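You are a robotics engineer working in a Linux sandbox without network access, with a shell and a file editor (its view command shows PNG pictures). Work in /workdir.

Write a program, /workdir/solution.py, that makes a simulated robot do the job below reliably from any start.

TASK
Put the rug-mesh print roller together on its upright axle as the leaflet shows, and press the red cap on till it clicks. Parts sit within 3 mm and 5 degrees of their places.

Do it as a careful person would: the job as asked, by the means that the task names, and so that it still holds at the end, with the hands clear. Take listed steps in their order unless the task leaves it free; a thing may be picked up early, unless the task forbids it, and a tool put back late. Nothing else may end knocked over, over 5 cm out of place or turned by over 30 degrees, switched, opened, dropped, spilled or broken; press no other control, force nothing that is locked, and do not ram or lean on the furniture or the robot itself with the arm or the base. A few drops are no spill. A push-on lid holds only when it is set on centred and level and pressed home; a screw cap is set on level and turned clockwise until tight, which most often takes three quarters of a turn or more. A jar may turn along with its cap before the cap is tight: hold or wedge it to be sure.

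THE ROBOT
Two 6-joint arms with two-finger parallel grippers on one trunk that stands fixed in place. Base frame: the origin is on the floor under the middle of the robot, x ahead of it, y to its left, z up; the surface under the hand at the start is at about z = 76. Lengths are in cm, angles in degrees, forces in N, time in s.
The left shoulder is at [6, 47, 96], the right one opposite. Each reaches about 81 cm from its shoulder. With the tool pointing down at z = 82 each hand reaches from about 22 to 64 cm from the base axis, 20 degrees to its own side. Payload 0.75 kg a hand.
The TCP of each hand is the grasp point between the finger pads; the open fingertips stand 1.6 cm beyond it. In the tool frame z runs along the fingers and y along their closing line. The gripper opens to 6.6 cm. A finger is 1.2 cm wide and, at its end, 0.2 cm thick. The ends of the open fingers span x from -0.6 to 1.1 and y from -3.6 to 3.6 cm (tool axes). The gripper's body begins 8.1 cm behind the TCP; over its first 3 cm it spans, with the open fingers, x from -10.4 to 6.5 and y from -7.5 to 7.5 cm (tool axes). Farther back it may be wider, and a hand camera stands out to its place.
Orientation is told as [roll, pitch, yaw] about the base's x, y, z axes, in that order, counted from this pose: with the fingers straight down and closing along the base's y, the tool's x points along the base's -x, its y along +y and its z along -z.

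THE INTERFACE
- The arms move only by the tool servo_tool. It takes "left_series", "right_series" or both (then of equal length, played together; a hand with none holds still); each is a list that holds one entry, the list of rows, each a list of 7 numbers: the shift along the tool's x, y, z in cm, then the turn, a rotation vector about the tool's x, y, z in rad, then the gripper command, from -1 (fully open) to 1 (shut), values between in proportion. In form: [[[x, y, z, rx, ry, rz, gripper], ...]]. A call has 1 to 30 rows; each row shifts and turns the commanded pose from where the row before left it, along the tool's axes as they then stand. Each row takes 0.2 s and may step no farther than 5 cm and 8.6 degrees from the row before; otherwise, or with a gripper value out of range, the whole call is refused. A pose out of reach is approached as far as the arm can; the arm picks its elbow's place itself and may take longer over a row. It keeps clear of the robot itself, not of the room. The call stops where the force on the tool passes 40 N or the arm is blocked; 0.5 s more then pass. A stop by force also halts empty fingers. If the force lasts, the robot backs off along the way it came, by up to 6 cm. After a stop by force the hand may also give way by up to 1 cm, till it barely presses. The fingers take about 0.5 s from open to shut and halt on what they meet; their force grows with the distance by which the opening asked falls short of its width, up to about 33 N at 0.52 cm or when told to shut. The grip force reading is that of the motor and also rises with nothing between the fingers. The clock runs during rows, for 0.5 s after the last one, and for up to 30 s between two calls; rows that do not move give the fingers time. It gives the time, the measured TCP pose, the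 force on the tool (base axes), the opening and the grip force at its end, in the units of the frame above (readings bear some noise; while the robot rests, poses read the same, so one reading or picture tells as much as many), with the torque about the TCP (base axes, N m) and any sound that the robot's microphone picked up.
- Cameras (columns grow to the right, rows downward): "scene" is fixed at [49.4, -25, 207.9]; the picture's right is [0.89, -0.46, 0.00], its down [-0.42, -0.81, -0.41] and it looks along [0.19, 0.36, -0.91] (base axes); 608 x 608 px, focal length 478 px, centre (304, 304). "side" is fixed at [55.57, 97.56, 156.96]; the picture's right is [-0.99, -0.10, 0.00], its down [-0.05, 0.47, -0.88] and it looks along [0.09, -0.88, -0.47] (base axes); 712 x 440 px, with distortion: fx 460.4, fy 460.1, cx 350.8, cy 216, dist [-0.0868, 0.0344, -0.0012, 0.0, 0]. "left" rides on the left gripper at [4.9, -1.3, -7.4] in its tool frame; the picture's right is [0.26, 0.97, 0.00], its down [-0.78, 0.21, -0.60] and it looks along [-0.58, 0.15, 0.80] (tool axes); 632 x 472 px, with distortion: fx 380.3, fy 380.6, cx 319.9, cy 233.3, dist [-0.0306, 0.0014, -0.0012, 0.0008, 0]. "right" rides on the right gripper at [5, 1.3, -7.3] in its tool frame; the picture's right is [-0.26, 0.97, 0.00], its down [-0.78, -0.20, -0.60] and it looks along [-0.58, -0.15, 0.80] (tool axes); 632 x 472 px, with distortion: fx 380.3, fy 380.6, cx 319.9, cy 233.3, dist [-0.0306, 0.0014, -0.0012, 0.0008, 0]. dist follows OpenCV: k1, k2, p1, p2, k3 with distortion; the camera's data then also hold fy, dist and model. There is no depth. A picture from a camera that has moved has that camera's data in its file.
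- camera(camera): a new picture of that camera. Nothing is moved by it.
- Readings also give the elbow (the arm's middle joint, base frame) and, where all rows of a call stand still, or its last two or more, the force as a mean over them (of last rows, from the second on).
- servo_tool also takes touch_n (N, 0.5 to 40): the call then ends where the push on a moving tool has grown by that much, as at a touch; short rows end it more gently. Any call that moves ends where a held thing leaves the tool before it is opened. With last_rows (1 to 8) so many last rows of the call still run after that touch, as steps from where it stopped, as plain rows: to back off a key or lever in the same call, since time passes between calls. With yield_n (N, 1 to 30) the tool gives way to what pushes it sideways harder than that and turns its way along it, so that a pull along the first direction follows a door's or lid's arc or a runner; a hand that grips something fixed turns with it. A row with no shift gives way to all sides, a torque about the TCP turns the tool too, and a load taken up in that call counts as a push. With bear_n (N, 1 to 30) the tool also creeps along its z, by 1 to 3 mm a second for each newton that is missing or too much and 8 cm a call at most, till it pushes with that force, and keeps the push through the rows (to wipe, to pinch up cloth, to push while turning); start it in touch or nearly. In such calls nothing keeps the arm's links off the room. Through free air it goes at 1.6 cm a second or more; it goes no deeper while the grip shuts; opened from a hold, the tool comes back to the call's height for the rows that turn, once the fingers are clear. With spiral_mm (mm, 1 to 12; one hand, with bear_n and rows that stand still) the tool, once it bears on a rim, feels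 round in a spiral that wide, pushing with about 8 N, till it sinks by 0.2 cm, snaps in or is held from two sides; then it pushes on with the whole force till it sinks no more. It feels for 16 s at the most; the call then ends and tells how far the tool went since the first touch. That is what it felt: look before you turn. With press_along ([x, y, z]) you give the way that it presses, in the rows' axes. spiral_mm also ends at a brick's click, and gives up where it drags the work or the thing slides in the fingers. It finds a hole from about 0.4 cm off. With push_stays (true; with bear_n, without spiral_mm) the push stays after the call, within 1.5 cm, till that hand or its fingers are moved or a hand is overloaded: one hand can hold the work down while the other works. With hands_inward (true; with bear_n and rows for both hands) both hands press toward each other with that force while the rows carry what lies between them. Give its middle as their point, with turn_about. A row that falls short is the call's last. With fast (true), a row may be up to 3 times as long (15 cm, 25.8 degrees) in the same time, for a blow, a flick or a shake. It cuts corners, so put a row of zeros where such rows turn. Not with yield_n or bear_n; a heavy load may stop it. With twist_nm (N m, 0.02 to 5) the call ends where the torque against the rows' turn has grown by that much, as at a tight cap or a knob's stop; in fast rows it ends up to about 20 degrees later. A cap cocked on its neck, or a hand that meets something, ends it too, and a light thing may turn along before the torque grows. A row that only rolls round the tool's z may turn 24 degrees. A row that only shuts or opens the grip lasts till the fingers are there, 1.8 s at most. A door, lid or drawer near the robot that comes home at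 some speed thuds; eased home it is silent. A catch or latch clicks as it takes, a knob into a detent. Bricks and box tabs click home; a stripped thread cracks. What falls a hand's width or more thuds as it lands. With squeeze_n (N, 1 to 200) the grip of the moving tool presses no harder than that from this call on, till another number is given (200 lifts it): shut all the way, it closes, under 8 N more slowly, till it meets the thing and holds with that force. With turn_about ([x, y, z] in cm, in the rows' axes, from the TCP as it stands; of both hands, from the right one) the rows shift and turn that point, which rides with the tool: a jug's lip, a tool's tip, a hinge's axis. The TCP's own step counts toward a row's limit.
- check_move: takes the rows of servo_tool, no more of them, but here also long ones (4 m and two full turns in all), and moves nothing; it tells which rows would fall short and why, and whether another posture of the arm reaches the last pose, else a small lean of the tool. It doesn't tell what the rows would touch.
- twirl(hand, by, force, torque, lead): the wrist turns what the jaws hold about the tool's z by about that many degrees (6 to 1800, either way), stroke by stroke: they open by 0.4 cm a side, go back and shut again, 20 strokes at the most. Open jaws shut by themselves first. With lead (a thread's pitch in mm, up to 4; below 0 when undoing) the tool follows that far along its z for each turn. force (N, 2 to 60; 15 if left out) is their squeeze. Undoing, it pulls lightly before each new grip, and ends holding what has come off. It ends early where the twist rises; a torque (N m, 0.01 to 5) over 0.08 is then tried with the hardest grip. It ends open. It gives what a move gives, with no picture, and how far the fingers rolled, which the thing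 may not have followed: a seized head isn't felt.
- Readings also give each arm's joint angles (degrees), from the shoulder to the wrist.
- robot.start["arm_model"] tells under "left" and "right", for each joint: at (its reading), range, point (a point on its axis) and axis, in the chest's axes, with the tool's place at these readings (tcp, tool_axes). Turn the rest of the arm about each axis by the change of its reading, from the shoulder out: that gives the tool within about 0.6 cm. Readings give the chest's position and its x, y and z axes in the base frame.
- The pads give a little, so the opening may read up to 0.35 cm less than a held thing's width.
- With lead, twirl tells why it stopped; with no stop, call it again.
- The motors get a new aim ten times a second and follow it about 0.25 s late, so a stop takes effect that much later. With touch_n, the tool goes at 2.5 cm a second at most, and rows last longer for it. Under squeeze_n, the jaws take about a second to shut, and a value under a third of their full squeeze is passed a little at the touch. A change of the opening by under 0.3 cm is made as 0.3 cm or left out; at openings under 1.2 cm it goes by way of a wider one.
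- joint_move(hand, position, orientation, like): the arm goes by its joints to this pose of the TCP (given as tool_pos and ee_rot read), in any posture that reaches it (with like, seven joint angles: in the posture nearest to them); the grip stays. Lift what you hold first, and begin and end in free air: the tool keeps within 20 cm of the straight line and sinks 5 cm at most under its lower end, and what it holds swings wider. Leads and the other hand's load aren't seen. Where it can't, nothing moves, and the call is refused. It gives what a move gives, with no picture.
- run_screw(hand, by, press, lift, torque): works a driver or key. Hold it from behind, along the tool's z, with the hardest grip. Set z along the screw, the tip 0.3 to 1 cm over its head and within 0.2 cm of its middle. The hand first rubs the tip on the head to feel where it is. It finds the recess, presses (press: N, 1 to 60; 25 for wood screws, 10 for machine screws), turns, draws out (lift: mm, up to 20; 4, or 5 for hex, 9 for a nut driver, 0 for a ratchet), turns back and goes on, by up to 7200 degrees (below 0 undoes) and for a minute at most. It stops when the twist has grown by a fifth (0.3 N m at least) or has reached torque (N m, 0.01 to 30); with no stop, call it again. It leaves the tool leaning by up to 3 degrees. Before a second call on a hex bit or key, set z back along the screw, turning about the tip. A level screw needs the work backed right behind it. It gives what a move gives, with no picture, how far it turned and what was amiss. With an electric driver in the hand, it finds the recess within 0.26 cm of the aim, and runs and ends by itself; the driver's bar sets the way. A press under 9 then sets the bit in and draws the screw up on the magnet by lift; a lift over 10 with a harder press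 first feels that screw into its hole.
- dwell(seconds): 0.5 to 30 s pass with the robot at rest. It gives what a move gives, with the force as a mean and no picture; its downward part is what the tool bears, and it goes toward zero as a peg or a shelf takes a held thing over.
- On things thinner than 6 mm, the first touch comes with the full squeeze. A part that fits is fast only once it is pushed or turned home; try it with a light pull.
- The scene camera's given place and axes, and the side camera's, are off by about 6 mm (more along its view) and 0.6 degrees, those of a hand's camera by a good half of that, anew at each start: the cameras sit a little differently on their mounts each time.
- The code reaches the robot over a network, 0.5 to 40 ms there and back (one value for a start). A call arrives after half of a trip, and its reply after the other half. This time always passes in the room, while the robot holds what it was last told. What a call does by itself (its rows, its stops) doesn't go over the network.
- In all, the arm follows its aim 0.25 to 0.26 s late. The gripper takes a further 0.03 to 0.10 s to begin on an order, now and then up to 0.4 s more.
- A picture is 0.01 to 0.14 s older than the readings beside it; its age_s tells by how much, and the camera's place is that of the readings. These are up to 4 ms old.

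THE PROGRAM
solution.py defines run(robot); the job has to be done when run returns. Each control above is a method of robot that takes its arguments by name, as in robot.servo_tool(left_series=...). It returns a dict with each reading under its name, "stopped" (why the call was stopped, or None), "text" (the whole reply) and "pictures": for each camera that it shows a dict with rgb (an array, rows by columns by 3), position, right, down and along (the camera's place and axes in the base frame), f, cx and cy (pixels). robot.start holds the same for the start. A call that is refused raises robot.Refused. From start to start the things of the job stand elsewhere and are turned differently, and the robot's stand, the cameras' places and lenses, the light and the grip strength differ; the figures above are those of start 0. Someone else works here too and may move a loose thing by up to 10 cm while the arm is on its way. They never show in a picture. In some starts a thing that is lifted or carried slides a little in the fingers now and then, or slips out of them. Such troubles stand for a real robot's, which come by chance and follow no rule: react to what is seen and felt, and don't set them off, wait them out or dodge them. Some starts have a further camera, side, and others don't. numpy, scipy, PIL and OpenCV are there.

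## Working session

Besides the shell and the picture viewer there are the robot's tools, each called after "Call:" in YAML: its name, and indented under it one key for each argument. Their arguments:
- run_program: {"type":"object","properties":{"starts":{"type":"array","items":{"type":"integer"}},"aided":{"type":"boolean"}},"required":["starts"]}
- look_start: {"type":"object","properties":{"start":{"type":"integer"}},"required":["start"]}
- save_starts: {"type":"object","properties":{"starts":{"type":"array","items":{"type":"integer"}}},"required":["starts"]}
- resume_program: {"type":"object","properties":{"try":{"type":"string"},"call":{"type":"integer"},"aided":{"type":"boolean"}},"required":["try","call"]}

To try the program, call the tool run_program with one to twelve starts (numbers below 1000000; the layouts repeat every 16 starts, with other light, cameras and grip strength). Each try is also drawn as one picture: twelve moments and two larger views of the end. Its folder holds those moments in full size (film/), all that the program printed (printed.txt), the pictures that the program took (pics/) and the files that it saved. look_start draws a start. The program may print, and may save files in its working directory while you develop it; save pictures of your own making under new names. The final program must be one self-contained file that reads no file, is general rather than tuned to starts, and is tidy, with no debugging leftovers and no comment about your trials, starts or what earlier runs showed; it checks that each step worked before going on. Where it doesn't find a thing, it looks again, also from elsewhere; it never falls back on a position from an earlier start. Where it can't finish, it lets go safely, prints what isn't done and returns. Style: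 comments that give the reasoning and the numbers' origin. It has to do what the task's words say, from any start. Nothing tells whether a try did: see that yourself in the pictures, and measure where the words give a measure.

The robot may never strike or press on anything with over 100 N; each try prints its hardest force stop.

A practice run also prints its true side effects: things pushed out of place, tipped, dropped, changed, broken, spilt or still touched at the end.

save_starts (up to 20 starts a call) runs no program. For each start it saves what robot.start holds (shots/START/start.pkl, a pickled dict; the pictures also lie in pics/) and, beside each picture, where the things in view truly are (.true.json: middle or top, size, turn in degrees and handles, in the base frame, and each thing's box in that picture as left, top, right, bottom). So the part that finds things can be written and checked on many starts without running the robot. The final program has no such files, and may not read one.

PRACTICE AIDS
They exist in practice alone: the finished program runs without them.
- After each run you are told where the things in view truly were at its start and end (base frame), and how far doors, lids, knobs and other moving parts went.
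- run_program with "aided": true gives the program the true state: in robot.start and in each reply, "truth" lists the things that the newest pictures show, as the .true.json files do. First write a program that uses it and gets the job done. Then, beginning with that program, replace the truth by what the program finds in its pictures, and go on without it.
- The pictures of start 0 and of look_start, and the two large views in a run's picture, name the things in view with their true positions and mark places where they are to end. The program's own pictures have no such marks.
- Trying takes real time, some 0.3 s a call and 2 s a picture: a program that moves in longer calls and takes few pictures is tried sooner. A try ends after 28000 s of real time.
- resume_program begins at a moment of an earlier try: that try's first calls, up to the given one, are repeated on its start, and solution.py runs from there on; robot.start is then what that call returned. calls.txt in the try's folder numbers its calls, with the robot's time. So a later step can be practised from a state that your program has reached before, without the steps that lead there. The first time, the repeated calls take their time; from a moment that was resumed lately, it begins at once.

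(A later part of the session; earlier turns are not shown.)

```bash
cd /workdir && cat src/j_job.py
```

```text
# ---------------------------------------------------------------- the job

# Where a part may lie: the board and the free table round it, every half centimetre.
SPOTS = lattice(np.arange(-17, 24, 0.5), np.arange(-36, 36, 0.5), [0])
# Views of the board for calibration: x, y (towards the arm's side), turn, lean and distance.
OVERVIEWS = [(0, 16, 41, -5, 33), (0, 12, 0, -15, 29), (0, 10, -49, 5, 34), (0, 6, -6, 5, 38), (-2, 0, 49, 20, 33)]
# Further places to look at, those that the fixture hides first.
NOOKS = [(9, -6), (9, 6), (-6, -6), (-6, 8), (10, -20), (10, 20), (-9, -22), (-9, 22), (18, 0), (2, -31), (2, 31)]
# A part that is there shows 0.65 to 0.9 of its outline; other things' edges make up 0.45 of one at most.
SURE = 0.48
# Aims for a part that does not slip on at once, in units of its play.
RETRIES = np.vstack([np.zeros((3, 3)), ring(4), 1.8 * ring(6)])


class Job:
    def __init__(self, robot):
        self.robot = robot
        self.hands = [Hand(robot, name) for name in ("left", "right")]
        self.loose, self.stack = [], []
        self.redone = 0
        self.last_hand = None
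        for hand in self.hands:
            # Till the board is seen, the arms move high above the middle of their reach.
            hand.board = pose(np.eye(3), [42, 0, TABLE_HEIGHT])

    def parts(self, but=None):
        return [part for part in self.loose + self.stack if part is not but]

    def stack_top(self):
        return max([COLLAR_TOP] + [part.centre[2] + part.shape.half for part in self.stack])

    def use(self, hand):
        for other in self.hands:
            if other is not hand:
                other.park(self.parts())

    # ------------------------------------------------------------ looking

    def overviews(self, hand, shift):
        self.use(hand)
        side = np.sign(hand.root(hand.errors)[1, 3])
        return [view for x, y, turn, lean, distance in OVERVIEWS
                for view in hand.look(np.array([x, y * side, BOARD[2]]), distance,
                                      hand.side * turn + shift, lean, self.parts(), 4)]

    def board_views(self):
        """Views in the base frame: the scene camera's, and should that not do, the hands'."""
        self.use(None)
        yield scene_view(self.robot.camera(camera="scene")["pictures"]["scene"])
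        for hand in self.hands:
            for view in self.overviews(hand, 0):
                view.camera = hand.board @ view.camera
                yield view

    def locate_board(self):
        for view in self.board_views():
            board, support = find_board(view)
            say('board', board[:3, 3], support)  #DBG
            if support > 0.5:
                for hand in self.hands:
                    hand.board = board
                return
        raise Trouble("the board was not found")

    def calibrate(self, hand, shift):
        """Calibrate an arm on the board and find the axle with it; returns the views."""
        views = self.overviews(hand, shift)
        found = hand.calibrate(views)
        say('cal', hand.name, found.support)  #DBG
        if found.support[0] < 0.6 or (found.support[1:] > 0.6).sum() < 3:
            hand.errors[:] = 0
            raise Trouble("the %s camera did not make out the board" % hand.name)
        close = [view for turn, lean, distance in [(-25, 15, 21), (25, 15, 21), (0, 22, 17)]
                 for view in hand.look(AXLE + 8 * UP, distance, turn, lean, self.parts())]
        found = hand.polish(views + close, [8, 5, 3, 2])
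        say('cal', hand.name, found.support)  #DBG
        hand.axle = AXLE.copy()
        self.measure_axle(hand, close, 0.3)
        return views + close

    def measure_axle(self, hand, views, spread, bare_from=0):
        """Each arm keeps the axle's place as it sees it, so what is left of its error drops out."""
        if views:
            found = fit(lambda x: [axle_seen_in(view, x, max(bare_from, self.stack_top())) for view in views],
                        hand.axle, [spread, spread, 0.05], [9, 6, 4, 3, 2])
            support = (found.support * found.seen).sum() / (found.seen.sum() + 1e-6)
            say('axle', hand.name, found.x, found.support, found.seen)  #DBG
            if found.seen.sum() > 25 and support < 0.25:
                raise Trouble("the axle is not where it was")
            if support > 0.4:
                hand.axle = found.x

    def missing(self):
        """The kinds of the parts that are still needed and whose places are not known."""
        kinds = [kind for kind, _ in STEPS[len(self.stack):]]
        for part in self.loose:
            kinds.remove(part.kind)
        return kinds

    def candidates(self, kind, views, but=None):
        """Parts of a kind in these views that are not known yet. The one that is due may be on the axle."""
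        due, height = STEPS[len(self.stack)]
        found = search(kind, views, SPOTS, np.arange(height, AXLE_TOP + 1, 0.4) if kind == due else [])
        return [part for part in found if part.merit > SURE and not self.clashes(part, but)]

    def clashes(self, part, but=None):
        return any(norm(part.centre - other.centre) < 1.6 and (other.kind == part.kind or not on_axle(part))
                   for other in self.parts(but))

    def take_stock(self, views):
        found = [part for kind in set(self.missing()) for part in self.candidates(kind, views)]
        for part in sorted(found, key=lambda part: -part.merit):
            if part.kind in self.missing() and not self.clashes(part):
                self.loose.append(part)
        say('stock', *[(p.kind, p.centre, p.axis, p.merit) for p in self.loose])  #DBG

    def survey(self, attempt):
        """Find everything anew; a later attempt looks from other sides."""
        self.locate_board()
        views = [view for hand in self.hands for view in self.calibrate(hand, (0, 12, -12)[attempt % 3])]
        self.loose = []
        self.take_stock(views)
        for x, y in NOOKS:
            if self.missing():
                point = np.array([x, y, BOARD[2] + 1])
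                hand = self.nearest_hand(point)
                self.use(hand)
                self.take_stock([view for turn in (-35, 35) for view in hand.look(point, 26, turn, 0, self.parts())])

    def nearest_hand(self, point):
        return min(self.hands, key=lambda hand: norm(point - hand.root(hand.errors)[:3, 3]))

    def inspect(self, hand, part):
        """Measure a part from two sides, close by; False if it has turned up somewhere else."""
        self.use(hand)
        lean = 20 if on_axle(part) else 8
        views = [view for turn in (-30, 30) for view in hand.look(part.centre, 19, turn, lean, self.parts())]
        if not views:
            raise Trouble("the %s hand cannot see the %s" % (hand.name, part.kind))
        if on_axle(part) and part.kind != "cap":
            self.measure_axle(hand, views, 0.15, part.centre[2] + part.shape.half)
        # The rims under a part on the axle can mimic a tilt, so the known one is kept unless another fits better.
        kept = coloured(refine(part, views, 0.4, 0.5 * DEG), views)
        free = coloured(refine(part, views, reaches=(20, 14, 10, 6, 4, 3, 2)), views)
        found = [kept, free] + self.candidates(part.kind, views, part)
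        bonus = 0.08 if on_axle(part) else -0.01
        seen = max(found, key=lambda seen: seen.merit + bonus * (seen is kept) - 0.02 * norm(seen.centre - part.centre))
        say('inspect', hand.name, part.kind, seen.centre, seen.axis, [f.merit for f in found])  #DBG
        if seen.merit < SURE:
            raise Trouble("the %s is not where it was" % part.kind)
        near = norm(seen.centre - part.centre) < 2
        part.frame = seen.frame
        return near

    def check_hold(self, hand):
        """Measure how the part sits in the fingers; returns the view, with the part left out."""
        view, part = hand.picture(), hand.held
        near = copy(view)
        near.camera = hand.mount()
        # The pads fix the part along their closing line; it can only slide on them and turn about that line.
        free = [0.5, 0.03, 0.5], np.array([1, 15]) * DEG
        kept = refine(part, [near], [0.12, 0.02, 0.03], 0.3 * DEG)
        found = [refine(part, [near], *free, (16, 10, 6, 4, 3, 2))]
        if max(kept.merit, found[0].merit) < 0.55:
            found += [refine(guess, [near], *free) for guess in slid_poses(part, near)]
        # The cap is too small for its distance to show well, so only a clear slide counts.
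        bonus = 0.15 if part.kind == "cap" else -0.02
        seen = max(found + [kept], key=lambda seen: seen.merit + bonus * (seen is kept))
        say('hold', part.kind, seen.centre, 'moved', seen.centre - part.centre, lean_of(seen) / DEG, seen.axis[1] / DEG, kept.merit, [f.merit for f in found], hand.gap)  #DBG
        if seen.merit < 0.3 or hand.gap < 0.4:
            raise Trouble("the %s is not in the hand as it should be" % part.kind)
        part.frame = seen.frame
        view.cover(part_balls(part.shape, part.frame)[0], 8, hand.mount())
        return view

    # ------------------------------------------------------------ handling

    def pick(self, grasp, part):
        hand, tips = grasp.hand, TIP * UP
        hand.set_fingers(grasp.opening)
        hand.travel(shifted(grasp.tool, RISES[-1] * grasp.way_out), self.parts())
        above = shifted(grasp.tool, (2.5 + part.shape.half) * grasp.way_out)
        hand.slide(above)
        hand.home_in(placed(above, tips), tips, 0.2, 2)
        # A last look from the grip's own posture, which also shows if the part was moved meanwhile.
        seen = refine(part, [hand.picture()], 0.15, 1 * DEG)
        say('pregrasp', seen.centre - part.centre, seen.merit)  #DBG
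        if seen.merit < 0.35:
            raise Trouble("the %s is not where it was" % part.kind)
        goal = placed(grasp.tool, tips) + seen.centre - part.centre
        part.frame = seen.frame
        if not hand.glide(goal + 0.6 * grasp.way_out, tips, 1.2):
            raise Trouble("something is in the way of the fingers")
        hand.glide(goal, tips, 0.35)
        hand.home_in(goal, tips, 0.1, 2)
        say('at grip', goal - placed(hand.tool, tips), turn_between(grasp.tool, hand.tool) / DEG)  #DBG
        hand.set_fingers(0, 8, squeeze_n=part.shape.squeeze)
        say('gap', hand.gap, hand.readings[hand.name + '_grip_force'])  #DBG
        if not -0.45 < hand.gap - grasp.width < 0.25:
            raise Trouble("the fingers did not close on the %s" % part.kind)
        # The pads centre the part and set it square to themselves.
        hold = inv(hand.tool) @ part.frame
        axis = hold[:3, 2] * ([1, 0, 1] if abs(hold[1, 2]) < 0.7 else [0, 1, 0])
        axis *= -1 if axis[2] > 0 and part.kind != "cap" else 1
        hand.held = Part(part.kind, pose(along(axis), hold[:3, 3] * [1, 0, 1]))
        self.loose.remove(part)
        if on_axle(part):
            hand.glide(placed(hand.tool, tips) + (AXLE_TOP + 1 + part.shape.half - part.centre[2]) * UP, tips, 0.8)
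        else:
            hand.glide(placed(hand.tool, tips) + 1.6 * grasp.way_out, tips, 0.9)
            hand.slide(shifted(grasp.tool, RISES[-1] * grasp.way_out))
        self.check_hold(hand)

    def let_go(self, hand):
        """Open the fingers by half a centimetre each and draw them clear of everything."""
        frame = hand.tool @ hand.held.frame
        hand.set_fingers(hand.gap + 1.1)
        self.loose.append(Part(hand.held.kind, frame))
        hand.held = None
        hand.retreat(AXLE_TOP + 1.8 if on_axle(self.loose[-1]) else 8.5, self.parts())
        return self.loose[-1]

    def set_down(self, hand):
        """Put the held part on the board, where it can be taken again with a better grip."""
        part = hand.held
        place = choose_place(hand, part, self.parts(), self.hands)
        if not place:
            raise Trouble("no place for the %s" % part.kind)
        goal = placed(place.tool, part.centre) + place.drop * UP
        say('set down', goal, turned(place.tool, part.axis), place.cost)  #DBG
        hand.travel(shifted(place.tool, 3 * UP), self.parts())
        if hand.glide(goal + 0.6 * UP, part.centre, 0.9):
            hand.glide(goal - 0.05 * UP, part.centre, 0.25, False)
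        self.let_go(hand)

    def start_on(self, hand, height, aside):
        """Try once to get the held part's foot over the axle's tip, or the sleeve's over the core."""
        part, shape = hand.held, hand.held.shape
        plan = onto_axle(hand, part, height, self.parts())
        if not plan:
            raise Trouble("the %s cannot go on the axle from this grip" % part.kind)
        # The last of the way leads down, so that the joints already bear on their friction that way.
        above = shifted(plan.tool, hand.axle - AXLE + (AXLE_TOP + HOVER + shape.half - height) * UP)
        hand.travel(shifted(above, 1.5 * UP), self.parts())
        hand.slide(above)
        view = self.check_hold(hand)
        say('hover', plan.cost, plan.drop, turned(hand.tool, part.axis)[:2] / DEG, aside)  #DBG
        if norm(turned(hand.tool, part.axis)[:2]) > 2 * DEG:
            return None
        if part.kind == "sleeve":
            # The sleeve is guided by the core, which may stand 2 mm off the axle.
            core = refine(self.stack[-1], [view], [0.15, 0.15, 0.03], 0.2 * DEG)
            say('core', core.centre - self.stack[-1].centre, core.centre - hand.axle, core.merit)  #DBG
            if core.merit < 0.2:
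                raise Trouble("the core is not where it was")
            mouth = core.centre + core.shape.half * UP + aside
        else:
            self.measure_axle(hand, [view], 0.15)
            mouth = hand.axle + AXLE_TOP * UP + aside
        hand.glide(mouth + 0.9 * UP, part.foot, 0.7)
        self.check_hold(hand)
        for _ in range(3):
            hand.glide(mouth + 0.25 * UP, part.foot, 0.15)
            say('poised', placed(hand.tool, part.foot) - mouth)  #DBG
            if norm((placed(hand.tool, part.foot) - mouth)[:2]) < 0.5 * shape.play:
                break
            hand.glide(mouth + 0.9 * UP, part.foot, 0.7)
        hand.glide(mouth - 0.85 * UP, part.foot, 0.2, False)
        self.check_hold(hand)
        sunk = mouth - placed(hand.tool, part.foot)
        say('sunk', sunk, hand.readings[hand.name + '_contact_force'])  #DBG
        return plan if sunk[2] > (0.2 if part.kind == "cap" else 0.45) and norm(sunk[:2]) < 0.7 else None

    def thread(self, hand, height):
        """Lower the held part over the axle to its seat and let go; the cap is pressed home first."""
        part = hand.held
        hand.clicked = False
        for aside in RETRIES * part.shape.play:
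            plan = self.start_on(hand, height, aside)
            if plan:
                break
        else:
            raise Trouble("the %s did not go on the axle" % part.kind)
        if part.kind == "cap":
            self.press_home(hand)
        else:
            seat = hand.axle + (height + plan.drop + 0.15) * UP
            if seat[2] + 0.8 < placed(hand.tool, part.centre)[2]:
                hand.glide(seat + 0.6 * UP, part.centre, 0.7, False)
            hand.glide(seat, part.centre, 0.25, False)
            hand.home_in(seat, part.centre, 0.1, 2)
            say('lowered', placed(hand.tool, part.centre) - seat, hand.readings[hand.name + '_contact_force'])  #DBG
        released = self.let_go(hand)
        released.frame = pose(np.eye(3), released.centre * [1, 1, 0] + height * UP)

    def press_home(self, hand):
        """Bear down harder and harder, short of the arm's 40 N stop, till the cap clicks."""
        start = hand.tool
        for force in (5, 10, 15, 20, 24, 28, 31, 34):
            if hand.clicked or hand.readings[hand.name + "_contact_force"][2] > 33:
                break
            hand.press(shifted(start, (hand.tool - start)[2, 3] * UP), force)
            say('press', force, (hand.tool - start)[:3, 3], hand.readings[hand.name + '_contact_force'], hand.readings.get('heard'))  #DBG
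        hand.press(hand.tool, 0)

    def tamp(self, hand, cap):
        """Press a cap that sits on the axle unclicked with the shut fingertips, which cannot slide past it."""
        plan = onto_axle(hand, Part("cap", across(cap.shape, 18 * DEG)), AXLE_TOP + 2, self.parts())
        if not plan:
            raise Trouble("the cap is out of reach")
        corner, top = finger_point(0, 0, True, False, 0), cap.centre + cap.shape.half * UP
        hand.travel(shifted(plan.tool, top + 2.5 * UP - placed(plan.tool, corner)), self.parts())
        hand.set_fingers(0, 5)
        hand.glide(top + 0.4 * UP, corner, 0.4)
        hand.glide(top - 0.4 * UP, corner, 0.2, False)
        self.press_home(hand)
        hand.retreat(AXLE_TOP + 4, self.parts())

    def accept(self, part, height):
        """Check a part on the axle against the task's 3 mm and 5 degrees, and the cap for its click."""
        hand = self.nearest_hand(part.centre) if self.last_hand is None else self.last_hand
        if not self.inspect(hand, part) or not on_axle(part):
            return False
        off = part.centre - hand.axle - height * UP
        say('seated?', part.kind, off, part.axis[:2] / DEG)  #DBG
        if part.kind == "cap" and not any(hand.clicked for hand in self.hands):
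            self.tamp(hand, part)
            return True
        # The measure is good to half a millimetre, and doing a step over more than twice gains nothing.
        limit = 0.27 if self.redone < 2 and part.kind != "cap" else 0.45
        if max(norm(off[:2]), abs(off[2])) > limit or norm(part.axis[:2]) > 18 * limit * DEG:
            self.redone += 1
            return False
        self.loose.remove(part)
        self.stack.append(Part(part.kind, pose(np.eye(3), part.centre * [1, 1, 0] + height * UP)))
        self.redone = 0
        return True

    def advance(self):
        """Do the next thing: check a part on the axle, put one on, or move one to get a better grip."""
        kind, height = STEPS[len(self.stack)]
        due = [part for part in self.loose if part.kind == kind]
        if not due:
            raise Trouble("the %s was not found" % kind)
        if any(self.accept(part, height) for part in due if on_axle(part)):
            return
        part, seat, grasp = choose_part(self.hands, self.loose, self.stack)
        if not grasp:
            raise Trouble("no way to grip the %s" % part.kind)
        hand = self.last_hand = grasp.hand
        if not self.inspect(hand, part):
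            return
        grasp = choose_grasp(self.hands, part, self.parts(part), seat, takers=[hand])
        if grasp:
            say('grasp', part.kind, hand.name, grasp.cost, grasp.opening, grasp.way_out, grasp.direct)  #DBG
            self.pick(grasp, part)
            if grasp.direct and onto_axle(hand, hand.held, height, self.parts()):
                self.thread(hand, height)
            else:
                self.set_down(hand)

    def make_safe(self):
        """Leave both hands empty and in free air. A part that is on the axle stays there."""
        for hand in self.hands:
            if hand.held and hand.gap > 0.4:
                part = Part(hand.held.kind, hand.tool @ hand.held.frame)
                if on_axle(part) and (part.foot[2] < AXLE_TOP - 0.3 or hand.clicked):
                    self.let_go(hand)
                else:
                    hand.retreat(AXLE_TOP + 3 + 2 * part.shape.half, self.parts())
                    hand.resync()
                    self.set_down(hand)
            hand.held = None
            if hand.opening == 0:
                hand.set_fingers(hand.gap + 1.1)
            hand.retreat(AXLE_TOP + 2, self.parts())
            hand.resync()

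    def assemble(self):
        """Work through the steps. After any trouble the hands are freed and everything is found anew."""
        for attempt in range(10):
            try:
                self.make_safe()
                self.survey(attempt)
                for _ in range(24):
                    if len(self.stack) < len(STEPS):
                        self.advance()
                if len(self.stack) == len(STEPS):
                    return
            except Trouble as trouble:
                print("Trying again:", trouble)
                say('TROUBLE', trouble)  #DBG


def run(robot):
    job = Job(robot)
    job.assemble()
    try:
        job.make_safe()
        job.use(None)
    except Trouble as trouble:
        print("The hands are not parked:", trouble)
    left = [kind for kind, _ in STEPS[len(job.stack):]]
    print("Not on the axle: " + ", ".join(left) if left else "The roller is together and its cap has clicked.")
```

```bash
cd /workdir && ls dev runs tmp shots 2>/dev/null | head -150; cat dev/build.py dev/ed.py dev/lib.py
```

```text
dev:
axle.py
base0.py
build.py
bundle.py
cal.py
caltest.py
det.py
ed.py
exp1.py
exp2.py
exp3.py
exp4.py
exp5.py
exp6.py
gt.py
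hold.py
hues.py
kfit.py
kin0.py
lib.py
near.py
over.py
path.py
plan.py
rand.py
resid.py
rimres.py
sag.py
show.py
steps.py
tip.py
tools.py
track.py
wrap.py
x_body.py

runs:
002_start0
003_start3
003_start6
004_start0
005_start9
006_start1
006_start10
006_start12
006_start13
006_start14
006_start15
006_start2
006_start4
006_start5
006_start7
006_start8
007_start3
008_start0
009_start0
010_start0
010_start14
010_start3
010_start5
010_start7
011_start14

shots:
0
1
10
11
12
13
14
15
2
3
4
5
6
7
8
9

tmp:
R.pkl
a.png
b.png
cal.pkl
cal.txt
g.png
leaf.png
left0.png
left1.png
ov.py
p1.txt
p2.txt
r1.txt
right0.png
right1.png
sc0.png
sc1.png
src_v1
src_v2
t1.py
t2.py
t3.py
t4.py
t5.py
t6.py
t7.py
import glob,sys
src=''.join(open(f).read() for f in sorted(glob.glob('/workdir/src/[a-y]_*.py')))
if 'final' in sys.argv: src=''.join(l for l in src.splitlines(True) if not l.rstrip().endswith('#DBG'))
else:
    for f in sys.argv[1:]: src+=open(f).read()
    src+=open('/workdir/dev/wrap.py').read()
compile(src,'solution.py','exec'); open('/workdir/solution.py','w').write(src); print(len(src.splitlines()),'lines')
def sub(f,a,b):
    f='/workdir/src/'+f; s=open(f).read(); assert s.count(a)==1,(f,s.count(a),a); open(f,'w').write(s.replace(a,b))
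def between(f,a,b,new):
    f='/workdir/src/'+f; s=open(f).read(); i=s.index(a); j=s.index(b,i+1) if b else len(s); open(f,'w').write(s[:i]+new+s[j:])
import glob,pickle,sys,time,json,os
for _f in sorted(glob.glob('/workdir/src/[a-y]_*.py')): exec(compile(open(_f).read(),_f,'exec'))
np.set_printoptions(linewidth=200,suppress=True,precision=3)
def grid(ims,n):
    ims=list(ims)
    while len(ims)%n: ims.append(ims[0]*0)
    return np.vstack([np.hstack(ims[i:i+n]) for i in range(0,len(ims),n)])
def save(path,rgb): cv2.imwrite(path,np.ascontiguousarray(np.clip(rgb,0,255).astype(np.uint8)[:,:,::-1]))
def draw(im,uv,col=(255,0,255),s=1,r=0):
    for u,v in np.reshape(uv,(-1,2)):
        u=int(round((u+.5)*s-.5));v=int(round((v+.5)*s-.5))
        if 0<=u<im.shape[1] and 0<=v<im.shape[0]: im[max(v-r,0):v+r+1,max(u-r,0):u+r+1]=col
def crop(view,centre,half,s,marks=(),gain=None):
    c=np.round(centre).astype(int); M=np.array([[s,0,(-c[0]+half+.5)*s-.5],[0,s,(-c[1]+half+.5)*s-.5]],float)
    im=cv2.warpAffine(view.rgb,M,(int(2*half*s),int(2*half*s)),flags=cv2.INTER_CUBIC)
    if gain: im=im*gain/np.percentile(im,98)
    im=np.clip(im,0,255).astype(np.uint8)
    for uv,col in marks: draw(im,np.reshape(uv,(-1,2))-c+half,col,s)
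    return im
def load(run): return pickle.load(open(f'/workdir/runs/{run}/log.pkl','rb'))
RUNS=['003_start3','003_start6']+['006_start%d'%i for i in (1,2,4,5,7,8,10,12,13,14,15)]
def calibrated(run,h,L=None):
    L=L or load(run); B,x=pickle.load(open('/workdir/tmp/cal.pkl','rb'))[run,h]
    a=Arm(h,L['start']); a.board=B; a.errors=x
    E=[e for e in L['log'] if e['tag']=='pic' and e['cam']==h]; V=[a.view(e['pic'],e['r']) for e in E]
    a.board_hue[:]=np.median(np.concatenate([board_hues(v) for v in V]),0)
    for v,e in zip(V,E): v.name=e['name']
    return a,V
KIND={'roller end disc':'disc','wooden roller core':'core','mesh roller sleeve':'sleeve','red axle cap':'cap'}
def true_parts(truth,b=None):
    if b is None: b=[t for t in truth if t['name']=='roller project board'][0]['centre']
    return [(KIND[t['name']],np.array(t['centre'])-[b[0],b[1],76],t) for t in truth if t['name'] in KIND]
def rect(v,origin,ex,ey,nx,ny,s):
    u=np.arange(int(nx*s))/s; w=np.arange(int(ny*s))/s
    P=np.array(origin,float)+u[None,:,None]*np.array(ex,float)+w[:,None,None]*np.array(ey,float)
    return v.sample(v.rgb,v.pixels(P)).clip(0,255).astype(np.uint8)
def dbg(*a,**k): pass
exec(open('/workdir/dev/wrap.py').read().split('CALLS, NOTES')[1].split('\n',1)[1].split('def say')[0])
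def say(*a): print(*map(_fmt,a))
def view_of(L,index):
    k=[k for n,t,k in L['notes'] if t=='view' and n==index+1][0]
    last=k
    if not k['errors'].any(): last=[q for n,t,q in L['notes'] if t=='view' and q['hand']==k['hand']][-1]
    a=Arm(k['hand'],L['start']); a.board=last['board']; a.errors=last['errors']; a.board_hue=last['hue']
    v=a.view(L['calls'][index][2]['pictures'][k['hand']],k['readings']); v.note=k; v.arm=a; v.index=index
    return v
def view_indices(L): return [n-1 for n,t,k in L['notes'] if t=='view']
def plot(path,panels,W=1300,H=160):
    ims=[]; cols=[(200,0,0),(0,0,220),(0,150,0),(0,0,0)]
    for series in panels:
        im=np.full((H,W,3),255,np.uint8); lo=min(np.min(s) for s in series); hi=max(np.max(s) for s in series)+1e-9
        for s,c in zip(series,cols):
            P=np.c_[50+np.arange(len(s))*(W-60)/len(s),H-8-(np.array(s)-lo)/(hi-lo)*(H-16)].astype(np.int32)
            cv2.polylines(im,[P],False,c,1,cv2.LINE_AA)
            for p in P: cv2.circle(im,tuple(map(int,p)),1,c,-1)
        cv2.putText(im,'%.2f'%hi,(0,14),0,.4,(0,0,0)); cv2.putText(im,'%.2f'%lo,(0,H-4),0,.4,(0,0,0)); im[-1]=128; ims.append(im)
    save(path,np.vstack(ims))
```

View /workdir/start0/pics/000_scene.png

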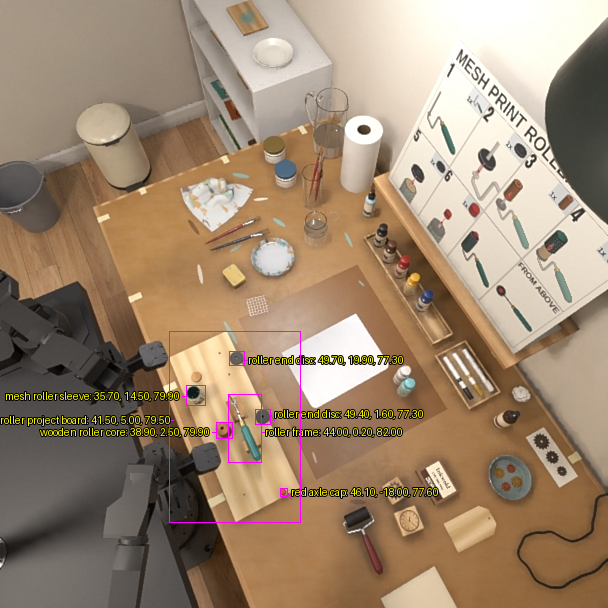

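```bash
cd /workdir && cat dev/axle.py dev/tip.py dev/sag.py dev/plan.py dev/hold.py dev/show.py dev/over.py
```

```text
exec(open('/workdir/dev/lib.py').read())
# draws the axle model at the estimate before and after a view: RUN:call:bare_from
ims=[]
for a in sys.argv[1:]:
    run,n,bare=a.split(':'); L=load(run); v=view_of(L,int(n)-1); k=v.note
    if k['held']:
        p=Part(*k['held']); v.cover(part_balls(p.shape,p.frame)[0],8,v.arm.mount())
    f=fit(lambda x:[axle_seen_in(v,x,float(bare))],k['axle'],[.15,.15,.05],[9,6,4,3,2])
    marks=[]
    for x,col in ((k['axle'],(0,255,0)),(f.x,(255,0,255))):
        _,e,cam,_=axle_seen_in(v,x,float(bare)); uv=v.pixels(e.points[e.weight>0],cam); marks.append((uv[v.sees(uv)],col))
    say(a,k['axle'],f.x,f.support,f.seen,np.sqrt(np.diag(f.covariance)))
    c=v.pixels((AXLE+9*UP)[None])[0]
    im=crop(v,c,70,3.3)
    for uv,col in marks: draw(im,uv-np.round(c)+70,col,3.3,1)
    ims.append(im)
save('/workdir/tmp/a.png',grid(ims,3))
exec(open('/workdir/dev/lib.py').read())
ims=[]
for run in ('010_start0','010_start3','010_start5','010_start7','010_start14'):
    L=load(run); I=view_indices(L)
    for i in [28,53]:
        v=view_of(L,i); c=v.pixels((v.note['axle']+11.1*UP)[None])[0]
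        ims.append(crop(v,c,17,8,gain=250))
    v=view_of(L,[i for i in I if [k for n,t,k in L['notes'] if t=='view' and n==i+1][0]['held']][1]); c=v.pixels((v.note['axle']+11.1*UP)[None])[0]
    ims.append(crop(v,c,17,8,gain=250))
save('/workdir/tmp/a.png',grid(ims,5))
exec(open('/workdir/dev/lib.py').read())
R=[];S=[]
for run in sys.argv[1:]:
    L=load(run); prev={}
    steps={n:k for n,t,k in L['notes'] if t=='step'}
    for n,t,k in L['notes']:
        if t!='aim': continue
        h=k['hand']; c=L['calls'][n-1]; p=prev.get(h); prev[h]=k
        if p is None or c[0]!='servo_tool' or 'out of reach' in c[2]['text']: continue
        rows=np.array(c[1][h+'_series'][0]); T=forward(p['aim'])[0]; P=[T]
        for row in rows: T=T@nudge(np.r_[row[3:6],row[:3]]); P.append(T)
        q=inverse(np.array(P)); d=np.diff(q,axis=0); d=d[abs(d).max(1)>1e-6]
        if not len(d): continue
        R.append(dict(run=run,h=h,n=n,q0=p['joints'],q=k['joints'],a0=p['aim'],a=k['aim'],last=d[-1],rows=len(d),held=k['held'],step=steps.get(n),F=np.array(c[2][h+'_contact_force']),off=k['offset'],turn=abs(rows[:,3:6]).max()))
pickle.dump(R,open('/workdir/tmp/R.pkl','wb'))
st=[r for r in R if r['step']]
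M=np.array([r['step']['missing'] for r in st]); sh=np.array([r['step']['shift'] for r in st]); lr=np.array([r['step']['learn'] for r in st])
for name,m in (('small',norm(sh)<.45),('mid',(norm(sh)>=.45)&(norm(sh)<.9)),('big',norm(sh)>=.9)):
    for l in (1,0):
        k=m&(lr==l); say(name,l,int(k.sum()),'xy pct',np.percentile(norm(M[k,:2]),[50,75,90,98]),'z',np.percentile(M[k,2],[5,25,50,75,95]))
for j in range(6):
    for key in sorted({(r['run'],r['h']) for r in st}):
        X=[r for r in st if (r['run'],r['h'])==key and r['step']['learn']]
        if len(X)<15: continue
        lead=np.array([(r['a']-r['q'])[j] for r in X])/DEG; went=np.array([(r['q']-r['q0'])[j] for r in X])/DEG; lev=np.array([forward(r['q'])[1][j] for r in X])
        base=(Hand.SAG[0,j]+Hand.SAG[1,j]*lev)/DEG; e=lead-base; f=np.mean(np.maximum(Hand.FRICTION[0,j]+Hand.FRICTION[1,j]*lev,.05*DEG))/DEG
        up,dn=went>.1,went<-.1
        if up.sum()>2 and dn.sum()>2: say(j+1,key[0][4:],key[1][0],'up',int(up.sum()),np.median(e[up]),np.std(e[up]),'dn',int(dn.sum()),np.median(e[dn]),np.std(e[dn]),'model f',f,'lever',lev.mean())
exec(open('/workdir/dev/lib.py').read())
class Rb: pass
def simulate(hands,loose,s):
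    stack=[]; t0=time.time(); n=0
    while len(stack)<5 and n<12:
        n+=1
        p,z,g=choose_part(hands,loose,stack); k=p.kind
        if not g: s+='| %s NONE (%.1f %.1f)'%(k,*p.centre[:2]); break
        others=[o for o in loose+stack if o is not p]; hold=inv(g.tool)@p.frame
        if hold[2,2]>1e-6 and k!='cap': hold=hold@FLIP
        held=Part(k,hold)
        s+='| %s%s %s c%.1f b%.0f%s%s'%(k,'' if z else '*',g.hand.name[0],g.cost,lean_of(held)/DEG,' tight' if g.opening<g.width+1 else '',' ax' if g.way_out[2]<.999 else '')
        if g.direct:
            l=onto_axle(g.hand,held,z,others); s+=' d%.1f '%l.drop
            loose.remove(p); stack.append(Part(k,pose(np.eye(3),AXLE+z*UP))); continue
        l=choose_place(g.hand,held,others,hands); p.frame=l.tool@hold; s+=' ->%.0f,%.0f%s '%(*p.centre[:2],'' if p.axis[2]>.9 else 'L')
    print(s,'%.0fs'%(time.time()-t0),flush=True)
def mk(n,b):
    r=Rb(); r.start=pickle.load(open(f'/workdir/shots/{n}/start.pkl','rb'))
    hands=[Hand(r,h) for h in ('left','right')]
    for h in hands: h.board=pose(np.eye(3),[b[0],b[1],76])
    return hands
if __name__=='__main__':
  for n in map(int,sys.argv[1:]) if sys.argv[1:] else range(16):
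    T=json.load(open(f'/workdir/shots/{n}/pics/000_scene.true.json')); T=T if isinstance(T,list) else T['things']
    b=[t for t in T if t['name']=='roller project board'][0]['centre']
    loose=[]
    for k,c,t in true_parts(T):
        ax=UP
        if t['tilt']:
            tl=t['tilt']*DEG; d=np.array([np.sign(c[0]),0,0]) if abs(c[1])<24 else np.array([0,np.sign(c[1]),0])
            if t['tilt']>60: d=unit([1,.3,0]) if k!='cap' else unit([.8,.6,0])
            ax=UP*np.cos(tl)+d*np.sin(tl)
        loose.append(Part(k,pose(along(ax),c+[0,0,.02])))
    simulate(mk(n,b),loose,'%2d '%n)
exec(open('/workdir/dev/lib.py').read())
L=load(sys.argv[1]); ims=[]
for i in view_indices(L):
    k=[k for n,t,k in L['notes'] if t=='view' and n==i+1][0]
    if not k['held']: continue
    v=view_of(L,i); v.camera=v.arm.mount(); kind,fr=k['held']
    ax=fr[:3,2]*[1,0,1]; p=Part(kind,pose(along(ax),fr[:3,3]*[1,0,1]))
    if kind!=globals().get('lastk') or i-lasti>30: p0=p
    lastk=kind; lasti=i
    a=refine(p0,[v],[.15,.02,.15],0.3*DEG,(8,6,4,3,2)); b=refine(p0,[v],[.5,.03,.5],np.array([1,15])*DEG,(16,10,6,4,3,2))
    say(i,kind,'snug',a.centre,lean_of(a)/DEG,a.merit,'loose',b.centre,lean_of(b)/DEG,b.axis[1]/DEG,b.merit)
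    if kind in sys.argv[2:]:
        _,e,cam,_=seen_in(v,a.shape,a.frame,mesh_outline if kind=='sleeve' else outline)
        ims.append(crop(v,v.pixels(a.centre[None])[0],140 if kind!='cap' else 70,1.5 if kind!='cap' else 3,[(v.pixels(e.points[e.weight>0],cam),(255,0,255))]))
if ims: save('/workdir/tmp/a.png',grid(ims,3))
exec(open('/workdir/dev/lib.py').read())
L=load(sys.argv[1]); ims=[]
for n in sys.argv[2:]:
    r=L['calls'][int(n)-1][2]; im=list(r['pictures'].values())[0]['rgb'].copy()
    im=cv2.resize(im,(632,472)); cv2.putText(im,n,(5,25),0,.8,(255,255,0),2); ims.append(im)
G=grid(ims,min(len(ims),2 if len(ims)<=4 else 3))
if len(ims)>4: G=cv2.resize(G,None,fx=.75,fy=.75,interpolation=cv2.INTER_AREA)
save('/workdir/tmp/a.png',G)
exec(open('/workdir/dev/lib.py').read())
ims=[]; rim=board_edge(); Ls={}
for a in sys.argv[1:]:
    run,n=a.split(':'); L=Ls.get(run) or load(run); Ls={run:L}; v=view_of(L,int(n)-1)
    uv=v.pixels(rim.points); im=v.rgb.clip(0,255).astype(np.uint8); draw(im,uv[v.sees(uv)],(0,0,255),1,1)
    _,e,cam,_=axle_seen_in(v,v.note['axle'],2.65); draw(im,v.pixels(e.points,cam),(255,0,255))
    for lo,hi in BLOCKS[[0,1,4]]:
        for p in lattice(*[[a,b] for a,b in zip(lo,hi)]):
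            if p[2]>0: draw(im,v.pixels(p[None]),(0,255,0),1,1)
    cv2.putText(im,a,(5,465),0,.6,(255,255,0),2); ims.append(im); print(a,L['calls'][int(n)-1][2]['pictures'][v.note['hand']].get('age_s'))
save('/workdir/tmp/a.png',grid(ims,2 if len(ims)<=4 else 3))
```

```bash
cd /workdir && cp -r src tmp/src_v3 && cat dev/wrap.py && python dev/tip.py && python dev/sag.py 010_start0 010_start5 010_start3 010_start7 010_start14
```

```text
# ---- development wrapper
import pickle as _pickle, time as _time, traceback as _tb
CALLS, NOTES, LINES = [], [], []
def _fmt(a):
    if isinstance(a, (float, np.floating)): return '%.2f' % a
    if isinstance(a, np.ndarray): return '[' + ' '.join(_fmt(float(x)) for x in a.ravel()) + ']'
    if isinstance(a, (tuple, list)): return '(' + ' '.join(map(_fmt, a)) + ')'
    return str(a)
def say(*a):
    LINES.append('%3d %s' % (len(CALLS), ' '.join(map(_fmt, a))))
def dbg(tag, **k):
    if tag == 'view':
        h = k['hand']; k['view'].index = len(CALLS) - 1
        k = dict(hand=h.name, errors=h.errors.copy(), board=h.board, hue=h.board_hue.copy(), axle=h.axle.copy(),
                 readings={a: b for a, b in h.readings.items() if a not in ('pictures', 'text', 'arm_model')},
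                 held=h.held and (h.held.kind, h.held.frame.copy()))
    NOTES.append((len(CALLS), tag, k))
class _Logged:
    def __init__(s, robot): s._r = robot; s.start = robot.start; s.Refused = robot.Refused
    def __getattr__(s, name):
        def call(**k):
            r = getattr(s._r, name)(**k); CALLS.append((name, k, r)); return r
        return call
_run = run
def run(robot):
    t0 = _time.time(); c0 = _time.process_time()
    try: _run(_Logged(robot))
    except Exception:
        LINES.append(_tb.format_exc()); print(_tb.format_exc()[-500:])
    finally:
        say('calls', len(CALLS), 'pics', sum(c[0] == 'camera' for c in CALLS), 'real', _time.time() - t0, 'cpu', _time.process_time() - c0)
        print(LINES[-1])
        open('notes.txt', 'w').write('\n'.join(LINES) + '\n')
        _pickle.dump(dict(start=robot.start, calls=CALLS, notes=NOTES), open('log.pkl', 'wb'))
small 1 191 xy pct [0.09 0.12 0.15 0.24] z [-0.20 -0.06 0.00 0.07 0.20]
small 0 144 xy pct [0.07 0.13 0.18 0.34] z [-0.32 -0.16 -0.05 0.05 0.17]
mid 1 132 xy pct [0.11 0.17 0.24 0.36] z [-0.20 -0.05 0.03 0.12 0.31]
mid 0 86 xy pct [0.09 0.12 0.18 0.25] z [-0.19 -0.07 0.02 0.10 0.17]
big 1 93 xy pct [0.12 0.17 0.21 0.40] z [-0.20 -0.05 0.08 0.18 0.45]
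big 0 32 xy pct [0.07 0.11 0.20 0.24] z [-0.18 -0.10 -0.04 0.00 0.10]
1 start0 l up 12 0.31 0.11 dn 7 -0.28 0.12 model f 0.20 lever 0.00
1 start14 l up 5 0.32 0.07 dn 5 -0.36 0.03 model f 0.20 lever 0.00
1 start3 r up 3 0.46 0.06 dn 3 -0.17 0.03 model f 0.20 lever 0.00
1 start5 l up 10 0.25 0.11 dn 7 -0.24 0.08 model f 0.20 lever 0.00
2 start0 l up 36 0.03 0.27 dn 6 -1.44 0.54 model f 0.74 lever 53.38
2 start14 l up 43 0.14 0.26 dn 7 -1.49 0.47 model f 0.82 lever 57.57
2 start14 r up 19 0.03 0.12 dn 4 -1.41 0.14 model f 0.75 lever 53.75
2 start5 l up 54 -0.07 0.15 dn 5 -1.59 0.17 model f 0.76 lever 54.26
3 start0 l up 42 -0.17 0.32 dn 25 -1.01 0.44 model f 0.27 lever 32.53
3 start0 r up 10 -0.31 0.38 dn 8 -0.77 0.31 model f 0.27 lever 34.91
3 start14 l up 47 -0.54 0.43 dn 25 -1.26 0.48 model f 0.27 lever 33.99
3 start14 r up 16 -0.29 0.19 dn 10 -1.02 0.21 model f 0.27 lever 32.81
3 start3 l up 7 -0.17 0.37 dn 4 -0.88 0.22 model f 0.27 lever 32.54
3 start3 r up 9 -0.39 0.29 dn 7 -1.12 0.17 model f 0.27 lever 37.86
3 start5 l up 41 -0.19 0.28 dn 21 -0.94 0.43 model f 0.27 lever 33.16
3 start7 r up 6 -0.58 0.36 dn 5 -0.99 0.32 model f 0.27 lever 37.77
4 start0 l up 11 -0.06 0.22 dn 14 -0.13 0.25 model f 0.10 lever 2.54
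4 start0 r up 9 0.11 0.18 dn 7 -0.37 0.16 model f 0.10 lever 2.01
4 start14 l up 14 0.14 0.20 dn 20 -0.03 0.36 model f 0.10 lever -0.94
4 start14 r up 9 0.15 2.70 dn 12 -0.24 1.88 model f 0.10 lever 1.69
4 start3 l up 3 0.02 0.07 dn 4 -0.25 0.19 model f 0.10 lever -0.49
4 start3 r up 7 -0.12 0.14 dn 4 -0.20 0.12 model f 0.10 lever 0.69
4 start5 l up 15 0.01 0.30 dn 13 0.08 0.25 model f 0.10 lever 0.83
5 start0 l up 25 0.08 0.24 dn 58 -0.11 0.16 model f 0.05 lever 4.60
5 start0 r up 7 -0.15 0.20 dn 14 -0.18 0.14 model f 0.05 lever 6.09
5 start14 l up 21 0.23 0.27 dn 56 0.15 0.32 model f 0.05 lever 5.99
5 start14 r up 11 0.16 1.73 dn 24 -0.05 0.84 model f 0.05 lever 5.58
5 start3 l up 3 0.28 0.24 dn 11 -0.21 0.26 model f 0.05 lever 6.22
5 start3 r up 8 0.22 0.16 dn 13 -0.07 0.14 model f 0.05 lever 9.97
5 start5 l up 22 0.18 0.24 dn 65 0.03 0.23 model f 0.05 lever 5.42
5 start7 r up 4 -0.15 0.29 dn 9 -0.09 0.20 model f 0.05 lever 9.49
6 start0 l up 23 0.36 0.31 dn 17 -0.02 0.32 model f 0.27 lever 0.00
6 start0 r up 8 0.24 0.23 dn 9 -0.28 0.20 model f 0.27 lever 0.00
6 start14 l up 24 0.12 0.44 dn 15 -0.37 0.16 model f 0.27 lever 0.00
6 start14 r up 16 0.28 0.30 dn 13 -0.36 3.46 model f 0.27 lever 0.00
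6 start3 l up 4 0.50 0.04 dn 4 -0.04 0.08 model f 0.27 lever 0.00
6 start3 r up 6 0.36 0.26 dn 8 0.01 0.14 model f 0.27 lever 0.00
6 start5 l up 21 0.21 0.26 dn 28 -0.16 0.35 model f 0.27 lever 0.00
6 start7 r up 3 0.08 0.15 dn 5 -0.36 0.06 model f 0.27 lever 0.00
```

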